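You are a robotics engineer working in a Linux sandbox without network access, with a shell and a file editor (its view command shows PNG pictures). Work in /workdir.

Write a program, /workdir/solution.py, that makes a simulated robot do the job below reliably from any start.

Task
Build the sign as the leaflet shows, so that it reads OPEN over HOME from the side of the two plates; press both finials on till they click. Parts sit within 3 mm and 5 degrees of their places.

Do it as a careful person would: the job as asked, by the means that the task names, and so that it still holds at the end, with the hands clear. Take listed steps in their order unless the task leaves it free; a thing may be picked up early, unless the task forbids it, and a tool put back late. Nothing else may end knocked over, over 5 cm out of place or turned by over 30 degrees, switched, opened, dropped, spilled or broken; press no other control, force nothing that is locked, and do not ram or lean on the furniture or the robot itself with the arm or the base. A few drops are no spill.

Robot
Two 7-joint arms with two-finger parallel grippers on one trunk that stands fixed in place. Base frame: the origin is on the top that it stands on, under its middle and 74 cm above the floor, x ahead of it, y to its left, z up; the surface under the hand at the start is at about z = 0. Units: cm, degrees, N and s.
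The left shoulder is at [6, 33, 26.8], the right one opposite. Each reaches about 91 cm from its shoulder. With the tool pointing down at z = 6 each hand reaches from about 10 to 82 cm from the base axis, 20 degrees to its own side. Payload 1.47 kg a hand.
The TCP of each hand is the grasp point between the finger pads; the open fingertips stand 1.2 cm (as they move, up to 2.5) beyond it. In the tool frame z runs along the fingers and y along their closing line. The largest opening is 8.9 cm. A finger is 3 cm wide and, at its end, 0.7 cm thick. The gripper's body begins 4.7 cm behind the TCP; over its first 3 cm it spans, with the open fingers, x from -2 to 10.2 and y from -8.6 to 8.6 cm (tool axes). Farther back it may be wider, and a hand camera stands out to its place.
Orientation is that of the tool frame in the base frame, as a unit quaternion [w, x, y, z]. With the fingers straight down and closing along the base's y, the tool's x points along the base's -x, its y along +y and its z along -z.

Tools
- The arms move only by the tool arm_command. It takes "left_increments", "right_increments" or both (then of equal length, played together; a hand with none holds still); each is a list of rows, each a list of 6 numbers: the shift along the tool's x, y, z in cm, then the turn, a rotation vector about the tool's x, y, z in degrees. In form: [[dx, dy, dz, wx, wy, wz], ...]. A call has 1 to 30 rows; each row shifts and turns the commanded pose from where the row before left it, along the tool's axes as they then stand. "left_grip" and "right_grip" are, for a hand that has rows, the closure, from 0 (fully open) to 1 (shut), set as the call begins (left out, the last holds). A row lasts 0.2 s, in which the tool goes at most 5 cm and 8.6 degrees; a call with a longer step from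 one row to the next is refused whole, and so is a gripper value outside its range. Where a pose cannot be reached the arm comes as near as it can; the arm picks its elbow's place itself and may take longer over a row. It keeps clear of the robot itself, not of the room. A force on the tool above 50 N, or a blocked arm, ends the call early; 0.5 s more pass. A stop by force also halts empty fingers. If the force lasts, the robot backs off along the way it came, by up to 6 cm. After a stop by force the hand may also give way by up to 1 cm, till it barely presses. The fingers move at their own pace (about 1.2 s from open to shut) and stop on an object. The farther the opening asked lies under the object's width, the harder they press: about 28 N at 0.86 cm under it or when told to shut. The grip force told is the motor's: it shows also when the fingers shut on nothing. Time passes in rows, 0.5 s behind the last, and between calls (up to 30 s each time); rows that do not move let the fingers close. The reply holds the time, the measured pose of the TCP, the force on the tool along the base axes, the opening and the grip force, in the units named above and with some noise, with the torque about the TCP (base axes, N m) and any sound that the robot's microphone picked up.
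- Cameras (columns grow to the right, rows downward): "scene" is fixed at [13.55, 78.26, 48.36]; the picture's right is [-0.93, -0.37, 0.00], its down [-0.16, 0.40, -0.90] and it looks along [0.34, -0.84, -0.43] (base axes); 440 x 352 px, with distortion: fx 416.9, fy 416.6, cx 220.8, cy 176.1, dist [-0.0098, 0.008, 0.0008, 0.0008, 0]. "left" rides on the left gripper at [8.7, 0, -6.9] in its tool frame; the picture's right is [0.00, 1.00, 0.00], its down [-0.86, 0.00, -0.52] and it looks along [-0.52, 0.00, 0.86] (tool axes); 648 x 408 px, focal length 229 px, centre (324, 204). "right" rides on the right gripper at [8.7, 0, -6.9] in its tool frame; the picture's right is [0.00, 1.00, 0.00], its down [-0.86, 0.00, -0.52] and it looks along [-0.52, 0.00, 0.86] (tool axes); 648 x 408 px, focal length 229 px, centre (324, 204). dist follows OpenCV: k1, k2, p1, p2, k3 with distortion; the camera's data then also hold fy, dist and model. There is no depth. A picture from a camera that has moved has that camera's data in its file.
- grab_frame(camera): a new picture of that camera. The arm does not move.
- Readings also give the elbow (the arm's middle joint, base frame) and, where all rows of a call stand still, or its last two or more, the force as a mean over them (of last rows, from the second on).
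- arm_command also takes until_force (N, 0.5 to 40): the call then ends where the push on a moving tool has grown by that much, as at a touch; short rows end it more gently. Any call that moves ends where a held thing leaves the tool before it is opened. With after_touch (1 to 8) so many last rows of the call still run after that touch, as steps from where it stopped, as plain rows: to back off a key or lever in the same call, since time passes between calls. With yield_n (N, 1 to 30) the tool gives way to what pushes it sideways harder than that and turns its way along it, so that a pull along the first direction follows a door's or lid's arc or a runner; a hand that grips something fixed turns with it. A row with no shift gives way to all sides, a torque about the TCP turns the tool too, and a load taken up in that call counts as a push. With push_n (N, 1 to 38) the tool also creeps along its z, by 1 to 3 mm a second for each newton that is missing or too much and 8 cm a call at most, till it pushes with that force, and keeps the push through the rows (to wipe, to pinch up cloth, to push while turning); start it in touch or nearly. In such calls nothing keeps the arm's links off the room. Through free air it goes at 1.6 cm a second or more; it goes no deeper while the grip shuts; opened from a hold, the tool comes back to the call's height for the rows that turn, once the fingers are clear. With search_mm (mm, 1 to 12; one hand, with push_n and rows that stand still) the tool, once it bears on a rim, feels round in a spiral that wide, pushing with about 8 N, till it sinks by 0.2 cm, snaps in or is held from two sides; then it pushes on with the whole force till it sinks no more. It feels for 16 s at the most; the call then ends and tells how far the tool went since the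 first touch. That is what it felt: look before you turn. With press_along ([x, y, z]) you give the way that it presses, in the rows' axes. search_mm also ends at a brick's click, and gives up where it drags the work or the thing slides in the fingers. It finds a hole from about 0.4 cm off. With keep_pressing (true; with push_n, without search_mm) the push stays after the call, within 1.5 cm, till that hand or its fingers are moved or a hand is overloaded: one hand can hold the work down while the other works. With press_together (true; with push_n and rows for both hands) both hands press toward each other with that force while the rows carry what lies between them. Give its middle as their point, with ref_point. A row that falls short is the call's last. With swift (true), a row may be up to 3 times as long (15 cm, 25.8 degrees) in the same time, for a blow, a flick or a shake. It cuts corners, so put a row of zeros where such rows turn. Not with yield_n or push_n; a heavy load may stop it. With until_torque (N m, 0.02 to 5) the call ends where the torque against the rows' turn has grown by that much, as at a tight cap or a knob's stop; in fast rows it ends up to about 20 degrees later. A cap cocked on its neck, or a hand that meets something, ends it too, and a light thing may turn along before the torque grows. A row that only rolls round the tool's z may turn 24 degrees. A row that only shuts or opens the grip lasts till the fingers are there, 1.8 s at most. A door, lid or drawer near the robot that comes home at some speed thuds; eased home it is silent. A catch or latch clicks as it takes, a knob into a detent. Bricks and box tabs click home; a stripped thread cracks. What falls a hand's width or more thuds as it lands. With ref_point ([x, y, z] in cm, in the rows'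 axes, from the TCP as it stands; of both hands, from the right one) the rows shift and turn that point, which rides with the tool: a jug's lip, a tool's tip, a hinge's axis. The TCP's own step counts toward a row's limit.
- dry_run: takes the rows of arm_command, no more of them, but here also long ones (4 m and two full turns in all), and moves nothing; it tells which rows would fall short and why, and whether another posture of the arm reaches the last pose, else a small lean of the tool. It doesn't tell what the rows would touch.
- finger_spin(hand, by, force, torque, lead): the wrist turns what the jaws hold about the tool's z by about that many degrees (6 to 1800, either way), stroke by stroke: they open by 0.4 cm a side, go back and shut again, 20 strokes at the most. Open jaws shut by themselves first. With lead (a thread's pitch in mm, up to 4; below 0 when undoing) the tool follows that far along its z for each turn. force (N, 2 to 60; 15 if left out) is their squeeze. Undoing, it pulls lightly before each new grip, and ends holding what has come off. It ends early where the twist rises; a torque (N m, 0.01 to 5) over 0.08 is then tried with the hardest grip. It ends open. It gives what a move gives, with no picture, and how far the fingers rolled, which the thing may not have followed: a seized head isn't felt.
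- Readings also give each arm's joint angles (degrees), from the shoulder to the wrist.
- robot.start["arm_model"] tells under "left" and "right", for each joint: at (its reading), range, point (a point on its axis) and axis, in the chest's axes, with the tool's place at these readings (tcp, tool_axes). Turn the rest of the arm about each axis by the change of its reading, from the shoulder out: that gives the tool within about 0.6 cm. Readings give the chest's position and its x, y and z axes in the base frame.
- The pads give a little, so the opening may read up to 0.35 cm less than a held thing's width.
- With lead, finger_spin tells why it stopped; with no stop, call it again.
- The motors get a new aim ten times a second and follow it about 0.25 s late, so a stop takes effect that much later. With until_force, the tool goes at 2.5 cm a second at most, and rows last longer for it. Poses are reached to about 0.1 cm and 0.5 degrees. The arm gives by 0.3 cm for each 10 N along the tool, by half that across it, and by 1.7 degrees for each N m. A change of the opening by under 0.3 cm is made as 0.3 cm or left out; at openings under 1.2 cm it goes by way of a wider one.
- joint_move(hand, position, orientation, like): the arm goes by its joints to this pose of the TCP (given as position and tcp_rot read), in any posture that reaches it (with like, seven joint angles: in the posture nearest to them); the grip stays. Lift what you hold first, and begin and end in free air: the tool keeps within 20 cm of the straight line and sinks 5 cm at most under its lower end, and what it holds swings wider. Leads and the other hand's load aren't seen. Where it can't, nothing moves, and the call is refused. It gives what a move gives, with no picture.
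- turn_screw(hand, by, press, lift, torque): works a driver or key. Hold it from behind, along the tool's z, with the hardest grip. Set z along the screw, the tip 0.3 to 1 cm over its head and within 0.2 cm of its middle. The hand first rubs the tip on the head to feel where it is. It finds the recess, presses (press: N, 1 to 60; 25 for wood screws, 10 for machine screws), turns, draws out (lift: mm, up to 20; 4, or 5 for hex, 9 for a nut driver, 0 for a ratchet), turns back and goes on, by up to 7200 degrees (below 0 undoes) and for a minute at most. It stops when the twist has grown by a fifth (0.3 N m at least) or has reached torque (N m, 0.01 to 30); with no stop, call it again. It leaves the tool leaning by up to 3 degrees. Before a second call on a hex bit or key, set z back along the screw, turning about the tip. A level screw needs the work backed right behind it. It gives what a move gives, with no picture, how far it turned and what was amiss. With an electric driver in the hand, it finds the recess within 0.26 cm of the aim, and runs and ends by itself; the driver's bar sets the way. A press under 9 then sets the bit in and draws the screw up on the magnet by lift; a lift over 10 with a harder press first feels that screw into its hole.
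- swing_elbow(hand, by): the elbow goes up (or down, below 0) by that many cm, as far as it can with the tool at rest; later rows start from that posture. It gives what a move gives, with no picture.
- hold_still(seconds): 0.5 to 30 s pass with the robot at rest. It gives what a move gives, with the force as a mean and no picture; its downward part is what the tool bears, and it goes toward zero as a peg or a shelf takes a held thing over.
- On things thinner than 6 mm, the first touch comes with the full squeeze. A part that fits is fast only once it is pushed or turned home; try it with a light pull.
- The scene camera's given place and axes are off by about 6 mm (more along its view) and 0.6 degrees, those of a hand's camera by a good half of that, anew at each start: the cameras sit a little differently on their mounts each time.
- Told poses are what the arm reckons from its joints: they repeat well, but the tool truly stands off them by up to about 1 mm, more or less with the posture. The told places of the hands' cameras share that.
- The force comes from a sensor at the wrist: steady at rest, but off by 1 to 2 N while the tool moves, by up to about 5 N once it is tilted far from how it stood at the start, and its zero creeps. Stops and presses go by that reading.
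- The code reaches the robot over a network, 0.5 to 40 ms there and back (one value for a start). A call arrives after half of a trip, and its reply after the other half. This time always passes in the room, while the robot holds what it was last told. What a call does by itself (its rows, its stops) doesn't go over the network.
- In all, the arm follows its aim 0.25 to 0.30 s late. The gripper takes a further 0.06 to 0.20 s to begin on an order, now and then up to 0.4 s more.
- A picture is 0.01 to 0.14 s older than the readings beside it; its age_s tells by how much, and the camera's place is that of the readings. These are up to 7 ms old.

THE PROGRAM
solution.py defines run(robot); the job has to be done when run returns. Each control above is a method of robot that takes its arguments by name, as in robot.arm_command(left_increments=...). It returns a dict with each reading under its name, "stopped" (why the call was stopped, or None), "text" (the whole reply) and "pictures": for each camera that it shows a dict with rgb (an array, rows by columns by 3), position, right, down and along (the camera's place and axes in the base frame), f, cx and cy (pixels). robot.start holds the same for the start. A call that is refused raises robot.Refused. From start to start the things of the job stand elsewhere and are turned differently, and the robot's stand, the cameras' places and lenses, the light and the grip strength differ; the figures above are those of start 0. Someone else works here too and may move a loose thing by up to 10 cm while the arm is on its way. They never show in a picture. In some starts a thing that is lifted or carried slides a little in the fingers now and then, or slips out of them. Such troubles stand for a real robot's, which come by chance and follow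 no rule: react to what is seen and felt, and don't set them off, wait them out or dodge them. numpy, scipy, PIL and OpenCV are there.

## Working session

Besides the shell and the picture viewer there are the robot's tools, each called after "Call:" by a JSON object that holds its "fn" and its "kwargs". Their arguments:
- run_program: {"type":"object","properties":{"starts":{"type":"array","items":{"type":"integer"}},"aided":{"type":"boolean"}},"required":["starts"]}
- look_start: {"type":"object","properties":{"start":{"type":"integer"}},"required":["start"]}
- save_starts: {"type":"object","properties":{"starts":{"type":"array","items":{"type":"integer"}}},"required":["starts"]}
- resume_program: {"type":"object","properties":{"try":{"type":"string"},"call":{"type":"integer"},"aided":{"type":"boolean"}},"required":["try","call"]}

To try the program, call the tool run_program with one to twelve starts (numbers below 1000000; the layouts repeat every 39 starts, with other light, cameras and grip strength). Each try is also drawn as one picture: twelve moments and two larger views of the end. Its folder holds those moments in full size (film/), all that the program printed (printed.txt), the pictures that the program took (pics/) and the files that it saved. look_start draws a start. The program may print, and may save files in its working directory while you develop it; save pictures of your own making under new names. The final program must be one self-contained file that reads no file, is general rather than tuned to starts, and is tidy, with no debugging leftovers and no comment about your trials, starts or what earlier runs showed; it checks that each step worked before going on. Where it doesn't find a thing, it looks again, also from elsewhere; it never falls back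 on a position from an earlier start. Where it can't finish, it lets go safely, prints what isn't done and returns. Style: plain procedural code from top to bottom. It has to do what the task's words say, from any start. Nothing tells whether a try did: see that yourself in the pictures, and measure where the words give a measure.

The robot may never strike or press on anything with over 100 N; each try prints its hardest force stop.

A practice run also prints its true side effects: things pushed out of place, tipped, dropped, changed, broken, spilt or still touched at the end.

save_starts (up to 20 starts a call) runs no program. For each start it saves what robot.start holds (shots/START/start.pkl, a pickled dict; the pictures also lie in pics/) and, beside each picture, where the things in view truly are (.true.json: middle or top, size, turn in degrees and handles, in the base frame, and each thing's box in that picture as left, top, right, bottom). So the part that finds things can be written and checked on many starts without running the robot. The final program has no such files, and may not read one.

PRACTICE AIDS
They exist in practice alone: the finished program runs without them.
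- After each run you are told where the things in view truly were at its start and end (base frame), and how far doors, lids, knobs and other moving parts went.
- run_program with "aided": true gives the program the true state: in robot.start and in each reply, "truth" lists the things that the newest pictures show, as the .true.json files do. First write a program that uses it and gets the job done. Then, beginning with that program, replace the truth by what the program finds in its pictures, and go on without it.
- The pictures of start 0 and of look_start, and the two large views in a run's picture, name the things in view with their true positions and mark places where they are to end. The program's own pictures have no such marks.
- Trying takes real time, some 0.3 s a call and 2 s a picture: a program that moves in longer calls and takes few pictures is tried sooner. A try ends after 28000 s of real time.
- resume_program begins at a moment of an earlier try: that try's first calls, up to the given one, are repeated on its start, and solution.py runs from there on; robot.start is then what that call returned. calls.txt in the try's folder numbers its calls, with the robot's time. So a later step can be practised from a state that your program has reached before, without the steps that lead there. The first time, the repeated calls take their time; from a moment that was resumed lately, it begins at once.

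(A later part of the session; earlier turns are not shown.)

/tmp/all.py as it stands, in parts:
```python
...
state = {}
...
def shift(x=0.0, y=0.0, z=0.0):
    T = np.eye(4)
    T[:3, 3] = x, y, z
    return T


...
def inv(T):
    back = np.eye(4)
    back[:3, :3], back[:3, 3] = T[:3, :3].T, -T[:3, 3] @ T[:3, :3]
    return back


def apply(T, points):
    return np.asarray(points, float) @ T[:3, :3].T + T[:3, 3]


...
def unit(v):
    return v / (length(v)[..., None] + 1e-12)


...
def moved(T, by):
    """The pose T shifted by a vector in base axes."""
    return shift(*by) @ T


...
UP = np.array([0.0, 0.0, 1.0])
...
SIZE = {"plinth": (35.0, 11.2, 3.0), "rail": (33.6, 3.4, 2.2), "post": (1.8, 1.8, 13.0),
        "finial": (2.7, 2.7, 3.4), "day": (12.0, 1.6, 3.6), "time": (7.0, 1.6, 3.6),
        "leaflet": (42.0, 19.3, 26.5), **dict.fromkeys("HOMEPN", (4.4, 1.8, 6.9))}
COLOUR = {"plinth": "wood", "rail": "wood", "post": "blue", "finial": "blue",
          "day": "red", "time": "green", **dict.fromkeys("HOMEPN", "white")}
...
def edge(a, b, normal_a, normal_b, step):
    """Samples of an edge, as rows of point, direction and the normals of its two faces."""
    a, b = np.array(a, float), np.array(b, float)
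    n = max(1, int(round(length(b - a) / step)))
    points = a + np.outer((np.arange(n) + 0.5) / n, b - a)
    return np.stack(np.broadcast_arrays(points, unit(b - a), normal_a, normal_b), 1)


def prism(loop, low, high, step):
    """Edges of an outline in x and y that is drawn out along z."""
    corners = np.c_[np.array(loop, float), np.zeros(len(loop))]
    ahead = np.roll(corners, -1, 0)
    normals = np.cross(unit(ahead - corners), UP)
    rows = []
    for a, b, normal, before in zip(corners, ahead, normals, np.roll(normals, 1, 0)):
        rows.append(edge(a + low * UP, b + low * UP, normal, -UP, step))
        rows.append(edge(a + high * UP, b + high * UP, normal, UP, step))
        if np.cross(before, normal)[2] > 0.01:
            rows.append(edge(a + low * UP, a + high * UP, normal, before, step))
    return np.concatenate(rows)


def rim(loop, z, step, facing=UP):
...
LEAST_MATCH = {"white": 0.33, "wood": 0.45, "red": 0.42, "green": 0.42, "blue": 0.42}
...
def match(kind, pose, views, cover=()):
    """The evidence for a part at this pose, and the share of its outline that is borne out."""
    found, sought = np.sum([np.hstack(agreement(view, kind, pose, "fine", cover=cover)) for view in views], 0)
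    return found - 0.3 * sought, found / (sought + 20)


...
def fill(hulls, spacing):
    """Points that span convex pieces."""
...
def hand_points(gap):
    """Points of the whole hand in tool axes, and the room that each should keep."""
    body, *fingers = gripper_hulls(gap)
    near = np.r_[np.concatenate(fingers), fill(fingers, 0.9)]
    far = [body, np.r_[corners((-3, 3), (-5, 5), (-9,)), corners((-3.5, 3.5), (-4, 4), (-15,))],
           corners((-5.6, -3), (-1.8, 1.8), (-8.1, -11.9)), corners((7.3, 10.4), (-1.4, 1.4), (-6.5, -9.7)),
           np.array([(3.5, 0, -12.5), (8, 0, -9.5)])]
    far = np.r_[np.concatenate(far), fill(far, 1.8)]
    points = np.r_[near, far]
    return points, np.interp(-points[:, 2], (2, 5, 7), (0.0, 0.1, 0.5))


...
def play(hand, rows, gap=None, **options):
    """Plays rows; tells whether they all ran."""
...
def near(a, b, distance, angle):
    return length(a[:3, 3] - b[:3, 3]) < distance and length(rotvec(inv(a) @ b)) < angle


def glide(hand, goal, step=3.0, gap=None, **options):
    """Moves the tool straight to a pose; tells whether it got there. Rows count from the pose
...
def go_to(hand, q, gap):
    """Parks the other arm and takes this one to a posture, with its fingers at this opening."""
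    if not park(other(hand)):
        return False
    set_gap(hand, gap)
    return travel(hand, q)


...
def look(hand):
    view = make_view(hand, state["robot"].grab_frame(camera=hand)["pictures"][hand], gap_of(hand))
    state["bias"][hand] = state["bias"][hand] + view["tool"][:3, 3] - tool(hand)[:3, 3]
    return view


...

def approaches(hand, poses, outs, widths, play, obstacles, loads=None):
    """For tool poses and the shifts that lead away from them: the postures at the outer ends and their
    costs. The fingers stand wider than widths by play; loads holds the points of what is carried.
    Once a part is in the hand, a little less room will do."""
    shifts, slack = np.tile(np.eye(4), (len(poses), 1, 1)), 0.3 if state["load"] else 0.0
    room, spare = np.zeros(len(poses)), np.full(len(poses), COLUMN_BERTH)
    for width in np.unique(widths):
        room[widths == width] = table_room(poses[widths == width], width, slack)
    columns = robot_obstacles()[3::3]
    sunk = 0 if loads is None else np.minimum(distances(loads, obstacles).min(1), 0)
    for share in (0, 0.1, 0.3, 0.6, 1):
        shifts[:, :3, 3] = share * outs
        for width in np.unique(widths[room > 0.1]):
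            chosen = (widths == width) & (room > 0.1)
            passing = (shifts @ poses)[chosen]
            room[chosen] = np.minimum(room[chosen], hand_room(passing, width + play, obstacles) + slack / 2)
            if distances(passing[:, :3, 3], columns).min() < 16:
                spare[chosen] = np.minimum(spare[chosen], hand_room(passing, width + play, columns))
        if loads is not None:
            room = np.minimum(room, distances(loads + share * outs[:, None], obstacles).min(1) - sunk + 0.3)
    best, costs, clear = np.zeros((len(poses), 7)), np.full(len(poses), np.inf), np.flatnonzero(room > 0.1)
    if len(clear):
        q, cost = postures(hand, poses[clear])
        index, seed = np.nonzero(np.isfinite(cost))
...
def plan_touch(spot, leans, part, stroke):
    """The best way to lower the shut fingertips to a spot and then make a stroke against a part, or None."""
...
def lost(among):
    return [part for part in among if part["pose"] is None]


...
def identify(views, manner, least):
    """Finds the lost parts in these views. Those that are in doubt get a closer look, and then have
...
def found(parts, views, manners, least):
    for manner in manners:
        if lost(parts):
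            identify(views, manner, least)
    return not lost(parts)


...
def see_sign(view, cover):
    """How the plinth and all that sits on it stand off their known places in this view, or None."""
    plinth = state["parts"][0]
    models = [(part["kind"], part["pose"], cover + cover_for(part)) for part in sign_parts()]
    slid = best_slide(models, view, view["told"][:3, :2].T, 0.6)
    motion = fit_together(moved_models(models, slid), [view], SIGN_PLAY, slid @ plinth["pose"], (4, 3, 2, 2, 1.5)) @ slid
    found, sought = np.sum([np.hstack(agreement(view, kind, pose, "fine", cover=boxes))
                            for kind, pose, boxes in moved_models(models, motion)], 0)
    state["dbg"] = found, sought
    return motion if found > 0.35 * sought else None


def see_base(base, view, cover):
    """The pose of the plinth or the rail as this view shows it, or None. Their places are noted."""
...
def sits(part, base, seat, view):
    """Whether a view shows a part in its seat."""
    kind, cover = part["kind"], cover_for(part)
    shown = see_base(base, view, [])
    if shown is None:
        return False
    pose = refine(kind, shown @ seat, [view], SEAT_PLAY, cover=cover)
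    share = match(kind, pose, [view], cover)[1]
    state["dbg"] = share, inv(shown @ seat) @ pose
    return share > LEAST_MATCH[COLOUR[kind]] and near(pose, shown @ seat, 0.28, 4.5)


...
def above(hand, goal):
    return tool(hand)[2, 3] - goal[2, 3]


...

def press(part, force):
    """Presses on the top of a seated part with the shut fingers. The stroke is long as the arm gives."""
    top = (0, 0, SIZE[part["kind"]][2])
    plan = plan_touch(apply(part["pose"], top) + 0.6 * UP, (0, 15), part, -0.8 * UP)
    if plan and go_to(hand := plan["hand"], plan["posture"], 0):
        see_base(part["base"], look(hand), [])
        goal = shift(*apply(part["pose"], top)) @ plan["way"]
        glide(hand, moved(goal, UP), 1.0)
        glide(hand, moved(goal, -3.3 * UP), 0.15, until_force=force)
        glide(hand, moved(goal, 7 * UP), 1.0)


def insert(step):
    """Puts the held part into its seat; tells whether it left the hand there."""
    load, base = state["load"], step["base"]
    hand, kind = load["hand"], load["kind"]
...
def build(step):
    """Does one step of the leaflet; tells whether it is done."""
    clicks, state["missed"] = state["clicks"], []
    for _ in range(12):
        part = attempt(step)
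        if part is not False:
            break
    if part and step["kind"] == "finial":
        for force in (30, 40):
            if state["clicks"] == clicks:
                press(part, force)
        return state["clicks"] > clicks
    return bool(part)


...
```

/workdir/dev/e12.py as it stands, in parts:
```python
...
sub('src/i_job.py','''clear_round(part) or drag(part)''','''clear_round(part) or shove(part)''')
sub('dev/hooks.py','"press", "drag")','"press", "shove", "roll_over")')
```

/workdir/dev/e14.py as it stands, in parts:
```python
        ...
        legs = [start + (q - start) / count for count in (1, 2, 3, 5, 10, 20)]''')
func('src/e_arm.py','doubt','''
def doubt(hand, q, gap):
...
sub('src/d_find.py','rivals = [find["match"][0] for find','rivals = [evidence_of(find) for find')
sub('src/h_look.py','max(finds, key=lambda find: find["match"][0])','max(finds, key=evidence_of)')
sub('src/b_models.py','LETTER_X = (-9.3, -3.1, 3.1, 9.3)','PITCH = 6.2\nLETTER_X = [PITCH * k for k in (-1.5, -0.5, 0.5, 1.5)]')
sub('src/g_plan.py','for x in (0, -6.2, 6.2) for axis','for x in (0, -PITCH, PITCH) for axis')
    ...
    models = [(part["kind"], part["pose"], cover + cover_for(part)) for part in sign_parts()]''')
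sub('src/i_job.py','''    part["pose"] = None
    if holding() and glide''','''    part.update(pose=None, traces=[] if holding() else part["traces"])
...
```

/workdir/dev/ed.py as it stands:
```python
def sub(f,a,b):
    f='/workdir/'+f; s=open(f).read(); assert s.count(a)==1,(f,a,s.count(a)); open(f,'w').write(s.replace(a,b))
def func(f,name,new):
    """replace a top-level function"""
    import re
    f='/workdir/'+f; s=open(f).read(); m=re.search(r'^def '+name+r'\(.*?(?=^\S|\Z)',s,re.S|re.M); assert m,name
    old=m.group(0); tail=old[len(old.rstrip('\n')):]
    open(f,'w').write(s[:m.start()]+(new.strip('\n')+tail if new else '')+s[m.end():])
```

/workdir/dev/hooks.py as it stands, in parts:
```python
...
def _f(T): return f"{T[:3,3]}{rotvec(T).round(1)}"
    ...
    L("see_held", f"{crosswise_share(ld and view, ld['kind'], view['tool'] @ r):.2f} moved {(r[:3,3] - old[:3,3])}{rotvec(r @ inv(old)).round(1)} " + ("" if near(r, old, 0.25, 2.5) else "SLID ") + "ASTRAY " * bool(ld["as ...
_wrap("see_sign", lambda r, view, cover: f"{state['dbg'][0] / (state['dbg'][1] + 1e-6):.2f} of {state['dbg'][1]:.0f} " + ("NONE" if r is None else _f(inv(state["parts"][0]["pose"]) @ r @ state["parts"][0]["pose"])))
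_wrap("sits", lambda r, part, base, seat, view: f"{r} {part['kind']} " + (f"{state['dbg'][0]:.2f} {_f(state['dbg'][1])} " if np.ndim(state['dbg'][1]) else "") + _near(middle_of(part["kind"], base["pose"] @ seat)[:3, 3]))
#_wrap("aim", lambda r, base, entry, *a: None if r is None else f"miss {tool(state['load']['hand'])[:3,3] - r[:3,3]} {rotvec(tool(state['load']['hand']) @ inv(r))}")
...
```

View /workdir/view/p.png

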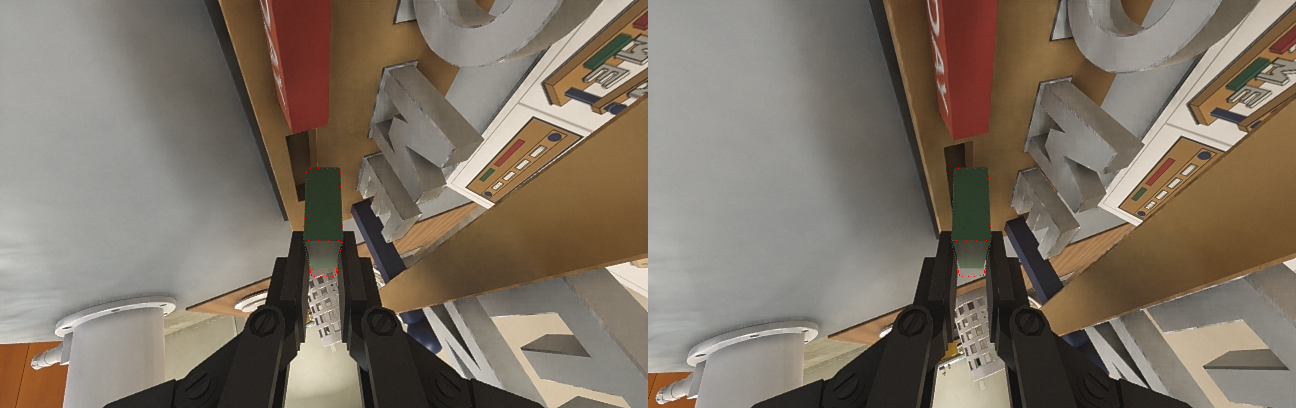

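```bash
cd /workdir && cat > dev/e15.py <<'E'
from ed import *
import re
# names
f='/workdir/src/h_look.py'; s=open(f).read(); s=re.sub(r'(?<![\w])found\((?=parts|state)', 'all_found(', s); open(f,'w').write(s)
func('src/h_look.py','all_found','''
def all_found(parts, views, manners, least):
    """Looks for lost parts that lie in each of these manners in turn; tells whether these are found."""
    for manner in manners:
        if lost(parts):
            identify(views, manner, least)
    return not lost(parts)
''')
func('src/b_models.py','prism','''
def prism(loop, low, high, step):
    """Edges of an outline in x and y that is drawn out along z."""
    points = np.c_[np.array(loop, float), np.zeros(len(loop))]
    ahead = np.roll(points, -1, 0)
    normals = np.cross(unit(ahead - points), UP)
    rows = []
    for a, b, normal, before in zip(points, ahead, normals, np.roll(normals, 1, 0)):
        rows.append(edge(a + low * UP, b + low * UP, normal, -UP, step))
        rows.append(edge(a + high * UP, b + high * UP, normal, UP, step))
        if np.cross(before, normal)[2] > 0.01:
            rows.append(edge(a + low * UP, a + high * UP, normal, before, step))
    return np.concatenate(rows)
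''')
sub('src/e_arm.py','    near = np.r_[np.concatenate(fingers), fill(fingers, 0.9)]\n','')
sub('src/e_arm.py','''    far = np.r_[np.concatenate(far), fill(far, 1.8)]
    points = np.r_[near, far]
''','''    points = np.concatenate([*fingers, fill(fingers, 0.9), *far, fill(far, 1.8)])
''')
f='/workdir/src/g_plan.py'; s=open(f).read()
s=s.replace('widths, play, obstacles, loads=None','widths, wider, obstacles, loads=None').replace('width + play,','width + wider,').replace('The fingers stand wider than widths by play;','The fingers stand at widths plus wider;')
open(f,'w').write(s)
sub('src/h_look.py','''    state["dbg"] = found, sought
''','')
sub('src/h_look.py','''    share = match(kind, pose, [view], cover)[1]
    state["dbg"] = share, inv(shown @ seat) @ pose
    return share > LEAST_MATCH[COLOUR[kind]] and near(pose, shown @ seat, 0.28, 4.5)''','''    return match(kind, pose, [view], cover)[1] > LEAST_MATCH[COLOUR[kind]] and near(pose, shown @ seat, 0.28, 4.5)''')
sub('dev/hooks.py','''f"{state['dbg'][0] / (state['dbg'][1] + 1e-6):.2f} of {state['dbg'][1]:.0f} " + (''','(')
sub('dev/hooks.py',''' + (f"{state['dbg'][0]:.2f} {_f(state['dbg'][1])} " if np.ndim(state['dbg'][1]) else "")''','')
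# pressing
func('src/i_job.py','press','''
def press(part, force):
    """Presses on the top of a seated part with the shut fingers, and keeps up the push unless it clicks
    at once. The stroke is long, as the arm gives."""
    top, clicks = (0, 0, SIZE[part["kind"]][2]), state["clicks"]
    plan = plan_touch(apply(part["pose"], top) + 0.6 * UP, (0, 15), part, -0.8 * UP)
    if plan and go_to(hand := plan["hand"], plan["posture"], 0):
        see_base(part["base"], look(hand), [])
        goal = shift(*apply(part["pose"], top)) @ plan["way"]
        glide(hand, moved(goal, UP), 1.0)
        glide(hand, moved(goal, -3.3 * UP), 0.15, until_force=force + 2)
        if state["clicks"] == clicks and above(hand, goal) > -0.7:
            play(hand, [[0.0] * 6] * 10, push_n=force, press_along=(-goal[2, :3]).tolist())
        glide(hand, moved(goal, 7 * UP), 1.0)
''')
sub('src/i_job.py','for force in (30, 40):','for force in (28, 38, 38):')
E
cd dev && python3 e15.py && cd .. && cat src/*.py > /tmp/all.py && grep -nE '.{121,}' src/*.py
```

```text
src/b_models.py:100:        return rim(oblong(0, LEAFLET_FACE / 2 + 0.2, width, LEAFLET_FACE - 0.2), 0.3, 0.7) @ turn(x=90 - LEAFLET_LEAN)[:3, :3].T
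src/d_find.py:67:        weight = (in_sight(view, pixels, depth) & ~behind_leaflet(view, cells)) / length(cells - view["told"][:3, 3]) ** 2
src/f_move.py:44:    ran = play(hand, rows_between(aimed if near(aimed, tool(hand), 0.15, 0.7) else tool(hand), goal, step), gap, **options)
src/g_plan.py:43:            found += [(corner @ DOWN @ turn(z=flip), width, cost + (lean / 35) ** 2 + 3 * abs(slope)) for flip in (0, 180)]
src/g_plan.py:89:            cost += np.clip(1 - arm / 4, 0, 1) * 2 + np.clip(1 - room[index], 0, 1) * 4 + (COLUMN_BERTH - spare[index]) * 8
src/g_plan.py:140:        plans = [{**option, "cost": option["cost"] + unfit(goals[0] @ option["grip"], option["width"]) + 0.4 * parked(hand)}
src/g_plan.py:149:            best = min([best] + [{**plan, "cost": plan["cost"] + cost} for plan, cost in zip(batch, costs)], key=cost_of)
src/g_plan.py:173:    return places[[distances(each, obstacles).min() > 0.4 and distances(each, robot_obstacles()).min() > 7 for each in points]]
src/g_plan.py:229:        cost += approaches(hand, poses, np.tile(stroke, (len(ways), 1)), shut, 0, obstacles_for(hand, part, alone=True))[1]
src/h_look.py:58:        doubtful = [part for part in locate(parts, views, manner) if part["excess"] < STRICT or part["lead"] < 60 or manner]
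src/h_look.py:79:        points = apply(pose, corners(np.linspace(-0.3, 0.3, 30) * width, (np.sign(eye[1]) * depth / 2,), np.linspace(0.4, height - 0.4, 10)))
src/h_look.py:81:        if (in_sight(view, pixels, distance) & ~hidden(points, camera_of(view)[:3, 3], cover_for(plate) + [TABLE])).all():
src/h_look.py:168:    seen, whole = (agreement(view, part["kind"], part["pose"], "fine", cover=cover)[1] for cover in (cover_for(part), ()))
src/h_look.py:210:            i = np.argmax(agreement(view, kind, swung, "coarse", slides, axes=axes, crosswise=True)[0] * (1 - 2 * costs))
src/h_look.py:228:    motion = fit_together(moved_models(models, slid), [view], SIGN_PLAY, slid @ plinth["pose"], (4, 3, 2, 2, 1.5)) @ slid
src/i_job.py:156:PROBES = np.array([(0, 0), (1, 0), (-1, 0), (0, 1), (0, -1), (1, 1), (-1, -1), (1, -1), (-1, 1), (2, 0), (-2, 0)]) * (0.16, 0.13)
src/i_job.py:332:    poses = [refine(kind, moved(part["pose"], height * UP) @ each, views, ANYHOW, reaches=(8, 6, 4, 3, 2, 2), cover=cover)
src/i_job.py:354:    steps = [{"kind": kind, "base": base, "seat": seat, "entry": seat, "depth": depth} for kind, base, seat, depth in steps]
src/i_job.py:368:        return False if look_all_over([part for part in lost(state["parts"]) if part["kind"] == kind], [], (FALLEN, PROPPED)) else None
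```

```bash
cd /workdir; ls; wc -l src/*.py; grep -nE '.{121,}' src/*.py; cat mk.sh
```

```text
__pycache__
dev
ev.sh
lg.sh
mk.sh
mkx.sh
pics
runs
shots
solution.py
src
src_bak3
src_bak4
src_bak5
src_bak6
src_bak7
src_bak8
src_bak9
start0
view
    75 src/a_head.py
   166 src/b_models.py
   206 src/c_vision.py
   328 src/d_find.py
   238 src/e_arm.py
   254 src/f_move.py
   259 src/g_plan.py
   286 src/h_look.py
   422 src/i_job.py
  2234 total
src/b_models.py:100:        return rim(oblong(0, LEAFLET_FACE / 2 + 0.2, width, LEAFLET_FACE - 0.2), 0.3, 0.7) @ turn(x=90 - LEAFLET_LEAN)[:3, :3].T
src/d_find.py:67:        weight = (in_sight(view, pixels, depth) & ~behind_leaflet(view, cells)) / length(cells - view["told"][:3, 3]) ** 2
src/f_move.py:44:    ran = play(hand, rows_between(aimed if near(aimed, tool(hand), 0.15, 0.7) else tool(hand), goal, step), gap, **options)
src/g_plan.py:43:            found += [(corner @ DOWN @ turn(z=flip), width, cost + (lean / 35) ** 2 + 3 * abs(slope)) for flip in (0, 180)]
src/g_plan.py:89:            cost += np.clip(1 - arm / 4, 0, 1) * 2 + np.clip(1 - room[index], 0, 1) * 4 + (COLUMN_BERTH - spare[index]) * 8
src/g_plan.py:140:        plans = [{**option, "cost": option["cost"] + unfit(goals[0] @ option["grip"], option["width"]) + 0.4 * parked(hand)}
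src/g_plan.py:149:            best = min([best] + [{**plan, "cost": plan["cost"] + cost} for plan, cost in zip(batch, costs)], key=cost_of)
src/g_plan.py:173:    return places[[distances(each, obstacles).min() > 0.4 and distances(each, robot_obstacles()).min() > 7 for each in points]]
src/g_plan.py:229:        cost += approaches(hand, poses, np.tile(stroke, (len(ways), 1)), shut, 0, obstacles_for(hand, part, alone=True))[1]
src/h_look.py:58:        doubtful = [part for part in locate(parts, views, manner) if part["excess"] < STRICT or part["lead"] < 60 or manner]
src/h_look.py:79:        points = apply(pose, corners(np.linspace(-0.3, 0.3, 30) * width, (np.sign(eye[1]) * depth / 2,), np.linspace(0.4, height - 0.4, 10)))
src/h_look.py:81:        if (in_sight(view, pixels, distance) & ~hidden(points, camera_of(view)[:3, 3], cover_for(plate) + [TABLE])).all():
src/h_look.py:168:    seen, whole = (agreement(view, part["kind"], part["pose"], "fine", cover=cover)[1] for cover in (cover_for(part), ()))
src/h_look.py:210:            i = np.argmax(agreement(view, kind, swung, "coarse", slides, axes=axes, crosswise=True)[0] * (1 - 2 * costs))
src/h_look.py:228:    motion = fit_together(moved_models(models, slid), [view], SIGN_PLAY, slid @ plinth["pose"], (4, 3, 2, 2, 1.5)) @ slid
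src/i_job.py:156:PROBES = np.array([(0, 0), (1, 0), (-1, 0), (0, 1), (0, -1), (1, 1), (-1, -1), (1, -1), (-1, 1), (2, 0), (-2, 0)]) * (0.16, 0.13)
src/i_job.py:332:    poses = [refine(kind, moved(part["pose"], height * UP) @ each, views, ANYHOW, reaches=(8, 6, 4, 3, 2, 2), cover=cover)
src/i_job.py:354:    steps = [{"kind": kind, "base": base, "seat": seat, "entry": seat, "depth": depth} for kind, base, seat, depth in steps]
src/i_job.py:368:        return False if look_all_over([part for part in lost(state["parts"]) if part["kind"] == kind], [], (FALLEN, PROPPED)) else None
#!/bin/bash
# usage: mk.sh [last step] [run dir, first step [end]] ; extra overrides in dev/extra.py
cd /workdir; cat src/*.py > solution.py; [ -s dev/extra.py ] && cat dev/extra.py >> solution.py; cat dev/hooks.py >> solution.py
echo "LAST = ${1:-99}" >> solution.py
if [ -n "$2" ]; then
 if [ -n "$4" ]; then c=$(grep " END" runs/$2/log.txt | cut -d' ' -f1); f=end; else c=$(grep "=== STEP $3 " runs/$2/log.txt | head -1 | cut -d' ' -f1); f=$(printf step%02d $3); fi
 python3 -c "print('FIRST, RESUME_CALL, RESUME =',$3,',',$c,',',repr(open('runs/$2/snap/$f.pkl','rb').read()))" >> solution.py; echo "resume call $c"
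fi
python3 -m py_compile solution.py
```

```bash
cd /workdir; cat src/a_head.py src/b_models.py src/c_vision.py
```

```text
"""Builds the OPEN HOME sign in the order of its leaflet.

The hand cameras find the parts by matching solid models to the edges in the
pictures. Each part is then gripped, looked at in the hand, felt into its place
and checked there. Lengths are in cm, angles in degrees, poses are 4 x 4 matrices.
"""
from functools import lru_cache

import cv2
import numpy as np
from scipy.optimize import linear_sum_assignment
from scipy.sparse.csgraph import shortest_path
from scipy.spatial.transform import Rotation

HANDS = ("left", "right")
state = {}


# ---------------------------------------------------------------- poses

def shift(x=0.0, y=0.0, z=0.0):
    T = np.eye(4)
    T[:3, 3] = x, y, z
    return T


def turn(x=0.0, y=0.0, z=0.0):
    T = np.eye(4)
    T[:3, :3] = Rotation.from_rotvec([x, y, z], degrees=True).as_matrix()
    return T


def inv(T):
    back = np.eye(4)
    back[:3, :3], back[:3, 3] = T[:3, :3].T, -T[:3, 3] @ T[:3, :3]
    return back


def apply(T, points):
    return np.asarray(points, float) @ T[:3, :3].T + T[:3, 3]


def rotvec(T):
    return Rotation.from_matrix(T[:3, :3]).as_rotvec(degrees=True)


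def length(v):
    return np.sqrt(np.einsum("...i,...i", v, v))


def unit(v):
    return v / (length(v)[..., None] + 1e-12)


def heading(v):
    return np.degrees(np.arctan2(v[1], v[0]))


def moved(T, by):
    """The pose T shifted by a vector in base axes."""
    return shift(*by) @ T


def twist(step):
    return shift(*step[:3]) @ turn(*step[3:])


def halfway(a, b):
    step = inv(a) @ b
    return a @ twist(np.r_[step[:3, 3], rotvec(step)] / 2)


DOWN = turn(y=180)
UP = np.array([0.0, 0.0, 1.0])


# ---------------------------------------------------------------- the kit
# A part's frame lies in the middle of its underside: x to the reader's right,
# y away from the reader, z up.

SIZE = {"plinth": (35.0, 11.2, 3.0), "rail": (33.6, 3.4, 2.2), "post": (1.8, 1.8, 13.0),
        "finial": (2.7, 2.7, 3.4), "day": (12.0, 1.6, 3.6), "time": (7.0, 1.6, 3.6),
        "leaflet": (42.0, 19.3, 26.5), **dict.fromkeys("HOMEPN", (4.4, 1.8, 6.9))}
COLOUR = {"plinth": "wood", "rail": "wood", "post": "blue", "finial": "blue",
          "day": "red", "time": "green", **dict.fromkeys("HOMEPN", "white")}
SYMMETRY = {"post": 4, "finial": 12, **dict.fromkeys(("H", "O", "M", "rail", "day", "time"), 2)}
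PITCH = 6.2
LETTER_X = [PITCH * k for k in (-1.5, -0.5, 0.5, 1.5)]
POST_X = (-15.0, 15.0)
ROW_Y, PLATE_Y = 1.6, -3.6
PLATE_X = {"day": -4.5, "time": 7.0}
PLAY = 0.1
FOOT, GLYPH_THICKNESS = 1.6, 1.4
SHOULDER, PIN_RADIUS = 9.4, 0.45
BALL_RADIUS, COLLAR_RADIUS, COLLAR_HEIGHT, BORE_RADIUS = 1.33, 1.12, 0.86, 0.58
BALL = np.array([0.0, 0.0, 2.05])
LEAFLET_FACE, LEAFLET_LEAN = 31.0, 29.7


def arc(x, y, a, b, start=0, end=345):
    t = np.radians(np.arange(start, end + 1, 15))
    return list(zip(x + a * np.cos(t), y + b * np.sin(t)))


def oblong(x, y, width, depth):
    a, b = width / 2, depth / 2
    return [(x - a, y - b), (x + a, y - b), (x + a, y + b), (x - a, y + b)]


# Outlines run anticlockwise, holes clockwise.
GLYPHS = {
    "H": [[(-2.08, 1.6), (-1.05, 1.6), (-1.05, 4.05), (1.05, 4.05), (1.05, 1.6), (2.08, 1.6), (2.08, 6.9),
           (1.05, 6.9), (1.05, 5), (-1.05, 5), (-1.05, 6.9), (-2.08, 6.9)]],
    "O": [arc(0, 4.22, 2.16, 2.68), arc(0, 4.22, 1.1, 1.65)[::-1]],
    "M": [[(-2.08, 1.6), (-1.07, 1.6), (-1.07, 4.4), (-0.53, 3.1), (0.53, 3.1), (1.07, 4.4), (1.07, 1.6),
           (2.08, 1.6), (2.08, 6.9), (0.85, 6.9), (0, 4.55), (-0.85, 6.9), (-2.08, 6.9)]],
    "E": [[(-2.08, 1.6), (2.08, 1.6), (2.08, 2.8), (-1.04, 2.8), (-1.04, 3.85), (1.5, 3.85), (1.5, 4.9),
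           (-1.04, 4.9), (-1.04, 5.92), (2.08, 5.92), (2.08, 6.9), (-2.08, 6.9)]],
    "P": [[(-2.05, 1.6), (-1, 1.6), (-1, 3.66), *arc(0.45, 5.28, 1.62, 1.62, -90, 90), (-2.05, 6.9)],
          [(-1, 4.68), *arc(0.45, 5.28, 0.6, 0.6, -90, 90), (-1, 5.88)][::-1]],
    "N": [[(-2.08, 1.6), (-1.05, 1.6), (-1.05, 5.1), (0.83, 1.6), (2.08, 1.6), (2.08, 6.9), (1.05, 6.9),
           (1.05, 3.45), (-0.82, 6.9), (-2.08, 6.9)]],
}


def edge(a, b, normal_a, normal_b, step):
    """Samples of an edge, as rows of point, direction and the normals of its two faces."""
    a, b = np.array(a, float), np.array(b, float)
    n = max(1, int(round(length(b - a) / step)))
    points = a + np.outer((np.arange(n) + 0.5) / n, b - a)
    return np.stack(np.broadcast_arrays(points, unit(b - a), normal_a, normal_b), 1)


def prism(loop, low, high, step):
    """Edges of an outline in x and y that is drawn out along z."""
    points = np.c_[np.array(loop, float), np.zeros(len(loop))]
    ahead = np.roll(points, -1, 0)
    normals = np.cross(unit(ahead - points), UP)
    rows = []
    for a, b, normal, before in zip(points, ahead, normals, np.roll(normals, 1, 0)):
        rows.append(edge(a + low * UP, b + low * UP, normal, -UP, step))
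        rows.append(edge(a + high * UP, b + high * UP, normal, UP, step))
        if np.cross(before, normal)[2] > 0.01:
            rows.append(edge(a + low * UP, a + high * UP, normal, before, step))
    return np.concatenate(rows)


def rim(loop, z, step, facing=UP):
    """Edges round an opening in a level face."""
    return np.concatenate([edge((*a, z), (*b, z), facing, facing, step)
                           for a, b in zip(loop, loop[1:] + loop[:1])])


@lru_cache(None)
def edges_of(kind):
    width, depth, height = SIZE[kind]
    if kind in GLYPHS:
        glyph = np.concatenate([prism(loop, -GLYPH_THICKNESS / 2, GLYPH_THICKNESS / 2, 0.45)
                                for loop in GLYPHS[kind]]) @ turn(x=90)[:3, :3].T
        return np.concatenate([glyph[glyph[:, 0, 2] > FOOT + 0.05],
                               prism(oblong(0, 0, width, depth), 0, FOOT, 0.45)])
    if kind == "plinth":
        slots = [oblong(x, ROW_Y, 4.4 + PLAY, 1.8 + PLAY) for x in LETTER_X]
        slots += [oblong(x, ROW_Y, 1.8 + PLAY, 1.8 + PLAY) for x in POST_X]
        slots += [oblong(x, PLATE_Y, SIZE[k][0] + PLAY, 1.6 + PLAY) for k, x in PLATE_X.items()]
        return np.concatenate([rim(oblong(0, 0, width, depth), height, 1.0)]
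                              + [rim(slot, height, 0.4) for slot in slots])
    if kind == "rail":
        slots = [oblong(x, 0, 4.4 + PLAY, 1.8 + PLAY) for x in LETTER_X]
        slots += [arc(x, 0, 0.58, 0.58) for x in POST_X]
        return np.concatenate([prism(oblong(0, 0, width, depth), 0, height, 0.8)]
                              + [rim(slot, height, 0.4) for slot in slots]
                              + [rim(slot, 0, 0.4, -UP) for slot in slots[4:]])
    if kind == "leaflet":
        return rim(oblong(0, LEAFLET_FACE / 2 + 0.2, width, LEAFLET_FACE - 0.2), 0.3, 0.7) @ turn(x=90 - LEAFLET_LEAN)[:3, :3].T
    if kind == "post":
        return prism(oblong(0, 0, width, depth), 0, SHOULDER, 0.35)
    if kind == "finial":
        return np.concatenate([prism(arc(0, 0, COLLAR_RADIUS, COLLAR_RADIUS), 0, COLLAR_HEIGHT, 0.3),
                               rim(arc(0, 0, BORE_RADIUS, BORE_RADIUS)[::2], 0, 1.0, -UP)])
    return prism(oblong(0, 0, width, depth), 0, height, 0.4)


@lru_cache(None)
def glyph_mask(kind):
    """The letter's face in 0.5 mm cells, a little shrunk."""
    mask = np.zeros((160, 120), np.uint8)
    cv2.fillPoly(mask, [np.int32(np.round(np.array(loop) * 20 + (60, 10))) for loop in GLYPHS[kind]], 1)
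    return cv2.erode(mask, np.ones((3, 3), np.uint8)) > 0


def inside(kind, p):
    """Which points lie within the part, for parts that can hide their own edges."""
    x, y, z = p[..., 0], p[..., 1], p[..., 2]
    if kind in GLYPHS:
        face = glyph_mask(kind)[np.clip(z * 20 + 10.5, 0, 159).astype(int),
                                np.clip(x * 20 + 60.5, 0, 119).astype(int)]
        return ((face & (abs(y) < GLYPH_THICKNESS / 2 - 0.03))
                | ((abs(x) < 2.17) & (abs(y) < 0.87) & (z > 0.03) & (z < FOOT - 0.03)))
    if kind == "finial":
        return ((length(p - BALL) < BALL_RADIUS - 0.03)
                | ((np.hypot(x, y) < COLLAR_RADIUS - 0.04) & (z > 0.03) & (z < COLLAR_HEIGHT - 0.03)))
    return (abs(x) < 0.87) & (abs(y) < 0.87) & (z > 0.03) & (z < SHOULDER - 0.03)


def ball_outline(centre, radius, eye, count):
    sight = unit(eye - centre)
    side = unit(np.cross(sight, (0.13, 0.29, 0.95)))
    t = np.linspace(0, 2 * np.pi, count, endpoint=False)[:, None]
    out = np.cos(t) * side + np.sin(t) * np.cross(sight, side)
    lean = radius / length(eye - centre)
    return centre + radius * (out * np.sqrt(max(0, 1 - lean ** 2)) + lean * sight), np.cross(sight, out)


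def shaft_outline(radius, low, high, eye, count):
    side = unit(np.cross(eye, UP)) * radius
    axis = np.outer(np.linspace(low, high, count), UP)
    return np.concatenate([axis + side, axis - side]), np.tile(UP, (2 * count, 1))


def outline(kind, eye):
    """Points and directions of the edges that are seen from eye, in the part's frame."""
    rows = edges_of(kind)
    facing = np.einsum("nij,nj->ni", rows[:, 2:], unit(eye - rows[:, 0]))
    rounded = abs((rows[:, 2] * rows[:, 3]).sum(1) - 0.95) < 0.045
    rows = rows[np.where(rounded, facing.prod(1) < 0, facing.max(1) > 0.1)]
    pieces = [(rows[:, 0], rows[:, 1])]
    if kind == "finial":
        pieces += [ball_outline(BALL, BALL_RADIUS, eye, 36)]
    if kind == "post":
        tip = SIZE["post"][2] - PIN_RADIUS
        points, directions = ball_outline(tip * UP, PIN_RADIUS, eye, 12)
        pieces += [shaft_outline(PIN_RADIUS, SHOULDER + 0.2, tip, eye, 10),
                   (points[points[:, 2] > tip], directions[points[:, 2] > tip])]
    points, directions = (np.concatenate(column) for column in zip(*pieces))
    if kind in GLYPHS or kind in ("finial", "post"):
        rays = points[:, None] + unit(eye - points)[:, None] * 0.15 * 1.3 ** np.arange(14)[:, None]
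        seen = ~inside(kind, rays).any(1)
        points, directions = points[seen], directions[seen]
    return points, directions


# ---------------------------------------------------------------- pictures

MOUNT = shift(8.663, 0, -6.855) @ turn(y=-31.13) @ turn(z=90)
PACKING = np.float32(4096)  # Maps are kept as 16-bit numbers, scaled by this.


def camera_of(view):
    return view["told"] @ state["camera_error"][view["hand"]]


def project(view, points):
    """Pixel places and depths of points."""
    camera = camera_of(view)
    p = (points - camera[:3, 3]) @ camera[:3, :3]
    return p[..., :2] / np.maximum(p[..., 2:], 0.1) * view["f"] + view["centre"], p[..., 2]


def sample(image, pixels, mode=cv2.INTER_LINEAR):
    flat = pixels.reshape(-1, 2)
    padded = np.zeros((len(flat) // 256 + 1, 256, 2), np.float32)
    padded.reshape(-1, 2)[:len(flat)] = flat
    values = cv2.remap(image, padded, None, mode).reshape(-1, *image.shape[2:])
    values = values[:len(flat)].reshape(pixels.shape[:-1] + image.shape[2:])
    return values / PACKING if image.dtype == np.int16 else values


def smooth(view):
    return cv2.GaussianBlur(np.float32(view["rgb"]), (0, 0), 0.7)


def make_view(hand, picture, gap):
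    """A picture with its camera, its edge maps and a mask of what the gripper leaves free."""
    told = np.eye(4)
    told[:3, :3] = Rotation.from_matrix(np.c_[picture["right"], picture["down"], picture["along"]]).as_matrix()
    told[:3, 3] = picture["position"]
    view = {"hand": hand, "told": told, "tool": told @ inv(MOUNT), "gap": gap, "f": picture["f"],
            "centre": np.array([picture["cx"], picture["cy"]]) - 0.5, "rgb": picture["rgb"], "colours": {}}
    view["linear"] = np.int16(cv2.GaussianBlur(np.float32(picture["rgb"] / 128) ** 2.2, (0, 0), 0.7) * PACKING)
    mask_gripper(view)
    return view


def mask_gripper(view):
    view["free"] = free_mask(view)
    view["fine"] = np.int16(grain_map(smooth(view)) * PACKING) * view["free"][..., None]
    view["coarse"] = cv2.GaussianBlur(view["fine"], (0, 0), 1.5)


def grain_map(image):
    """Per pixel a vector as long as the edge there is clear, at twice the angle of its gradient."""
    light = cv2.blur(image.mean(2), (5, 5))[..., None] + 25
    gx, gy = (cv2.Sobel(image, -1, *order, scale=1 / 8) / light for order in ((1, 0), (0, 1)))
    double = np.dstack([(gx * gx - gy * gy).sum(2), (2 * gx * gy).sum(2)])
    power = length(double)[..., None]
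    return double / (power + max(0.03 ** 2, 4 * np.median(power[::3, ::3])))


def grain_across(along):
    """The grain that edges with these directions in the picture have."""
    dx, dy = along[..., 0], along[..., 1]
    return np.stack([dy * dy - dx * dx, -2 * dx * dy], -1)


def free_mask(view):
    mask = np.ones(view["rgb"].shape[:2], np.uint8)
    for points in gripper_hulls(view["gap"]):
        pixels, _ = project(view, apply(view["tool"], points))
        cv2.fillConvexPoly(mask, cv2.convexHull(np.int32(np.round(pixels))), 0)
    mask[[0, -1]] = mask[:, [0, -1]] = 0
    return cv2.erode(mask, np.ones((7, 7), np.uint8))


def in_sight(view, pixels, depth):
    return (sample(view["free"], pixels, cv2.INTER_NEAREST) > 0) & (depth > 3)


# ---------------------------------------------------------------- the gripper's shape

# Straight edges of an open finger's outline, in tool axes.
FINGER_EDGES = np.array([[(1.52, 5.13, 1.03), (1.52, 4.64, 1.03)], [(1.52, 5.2, 0.85), (1.51, 5.22, -0.49)],
                         [(0.72, 5.9, -0.12), (0.71, 5.92, -2.36)], [(1.12, 4.43, 1.01), (-1.03, 4.45, 1.05)],
                         [(-1.4, 4.43, 0.78), (-1.43, 4.44, -2.41)], [(0.61, 6.7, -3.46), (0.6, 7.44, -4.18)]])


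def fingertip(gap):
    """How far the fingertips stand beyond the TCP at this opening."""
    return np.interp(gap, (0, 1.8, 3.6, 5.3, 7, 8.9), (2.45, 2.5, 2.43, 2.23, 1.85, 1.22))


def corners(xs, ys, zs):
    return np.array([(x, y, z) for x in xs for y in ys for z in zs], float)


def gripper_hulls(gap):
    """Convex pieces of the fingers, their links and the body, in tool axes."""
    g, tip = gap / 2, fingertip(gap)
    hulls = [np.r_[corners((-2.2, 2.2), (-5.2, 5.2), (-4.7,)), corners((-3, 3), (-5.3, 5.3), (-9,))]]
    for side in (1, -1):
        pad = np.r_[corners((-1.55, 1.55), (g, g + 0.7), (tip,)),
                    corners((-1.55, 1.55), (g, g + 1.4), (tip - 1, tip - 4))]
        link = np.r_[corners((-1.5, 1.5), (g + 0.3, g + 1.5), (tip - 3.7, tip - 5.3)),
                     corners((-1.5, 1.5), (1.2,), (-4.7,))]
        knuckle = np.r_[corners((-0.7, 0.7), (g + 1.4,), (tip - 4, tip - 5.5)),
                        corners((-0.7, 0.7), (g + 4.95,), (tip - 6.6, tip - 7.4)),
                        corners((-0.7, 0.7), (4.5,), (-7.5,))]
        hulls += [piece * (1, side, 1) for piece in (pad, link, knuckle)]
    return hulls


# ---------------------------------------------------------------- fitting models to edges

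def find_edges(view, points, directions, reach, masked=True):
    """For model edge points: the distance to the picture's edge, how that changes as the
    point moves, and a weight. Points that aren't in sight are left out."""
    pixels, depth = project(view, points)
    along = project(view, points + 0.02 * directions)[0] - pixels
    seen = length(along) * depth > 0.004 * view["f"]
    if masked:
        seen &= in_sight(view, pixels, depth)
    points, pixels, along = points[seen], pixels[seen], unit(along[seen])
    if not len(points):
        return points, np.zeros(0), points, np.zeros(0)
    normal = along[:, ::-1] * (1, -1)
    offsets = np.arange(-reach - 1, reach + 1.01, 0.5)
    line = pixels[:, None] + offsets[:, None] * normal[:, None]
    profile = sum(sample(view["linear"], line + k * along[:, None]) for k in (-1, 0, 1)) / 3
    slope = length(profile[:, 2:] - profile[:, :-2]) / (profile.mean((1, 2))[:, None] + 0.1)
    middle, before, after, offsets = slope[:, 1:-1], slope[:, :-2], slope[:, 2:], offsets[2:-2]
    strength = middle / (middle + 0.08) * ((middle >= before) & (middle > after))
    best = np.arange(len(points)), (strength * np.exp(-(offsets / reach) ** 2)).argmax(1)
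    bend = np.minimum(before[best] - 2 * middle[best] + after[best], -1e-9)
    distance = offsets[best[1]] + np.clip(0.25 * (before[best] - after[best]) / bend, -0.25, 0.25)
    rate = np.stack([((project(view, points + 0.01 * axis)[0] - pixels) * normal).sum(1) * 100
                     for axis in np.eye(3)], 1)
    return points, distance, rate, strength[best] ** 2


def hidden(points, eye, obstacles):
    covered = np.zeros(len(points), bool)
    for pose, half, radius in obstacles:
        start = apply(inv(pose), eye)
        sides = np.array([-1, 1])[:, None, None] * (half + radius + 0.1)
        shares = (sides - start) / (apply(inv(pose), points) - start + 1e-9)
        enters, leaves = shares.min(0).max(1), shares.max(0).min(1)
        covered |= (enters < np.minimum(leaves, 1)) & (leaves > 0)
    return covered


def seen_outline(view, kind, pose, cover=()):
    """A part's outline in base axes, without what the obstacles in cover hide."""
    eye = camera_of(view)[:3, 3]
    points, directions = outline(kind, apply(inv(pose), eye))
    points = apply(pose, points)
    seen = ~hidden(points, eye, cover)
    return points[seen], directions[seen] @ pose[:3, :3].T


def model_edges(view, kind, pose, reach, cover=()):
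    return find_edges(view, *seen_outline(view, kind, pose, cover), reach)


def finger_outline():
    return np.concatenate([edge(a * (1, side, 1), b * (1, side, 1), UP, UP, 0.25)
                           for a, b in FINGER_EDGES for side in (1, -1)])


def finger_edges(view, reach):
    rows = finger_outline()
    return find_edges(view, apply(view["tool"], rows[:, 0]), rows[:, 1] @ view["tool"][:3, :3].T, reach, False)


def rates_for(frame, points, rate):
    """How the pixel distances change with a shift and a turn about the frame's own axes."""
    rate = rate @ frame[:3, :3]
    return np.c_[rate, np.radians(np.cross(apply(inv(frame), points), rate))]


def solve(rates, distance, weight, reach, spread, so_far):
    """One robust least-squares step; spread tells how far each unknown may go from its start."""
    prior = 1 / np.maximum(spread, 1e-4) ** 2
    step = np.zeros(len(prior))
    for scale in (reach / 2, reach / 4):
        w = weight / (1 + ((distance - rates @ step) / max(scale, 0.5)) ** 2)
        step = np.linalg.solve(rates.T * w @ rates + np.diag(prior), rates.T @ (w * distance) - prior * so_far)
    return step


def fit_together(models, views, spread, frame, reaches):
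    """The motion that lays models (kind, pose, cover) on the edges of the views. It shifts and
    turns about the axes of frame by about as much as spread says."""
    total = np.zeros(6)
    for reach in reaches:
        motion = frame @ twist(total) @ inv(frame)
        found = [model_edges(view, kind, motion @ pose, reach, cover) for view in views for kind, pose, cover in models]
        points, distance, rate, weight = (np.concatenate(column) for column in zip(*found))
        total += solve(rates_for(moved(frame, frame[:3, :3] @ total[:3]), points, rate),
                       distance, weight, reach, spread, total)
    return frame @ twist(total) @ inv(frame)


def refine(kind, pose, views, spread, frame=None, reaches=(4, 3, 2, 2, 1.5), cover=()):
    """Moves one model onto the edges of the views; without a frame, about level axes."""
    frame = shift(*pose[:3, 3]) if frame is None else frame
    return fit_together([(kind, pose, cover)], views, spread, frame, reaches) @ pose
```

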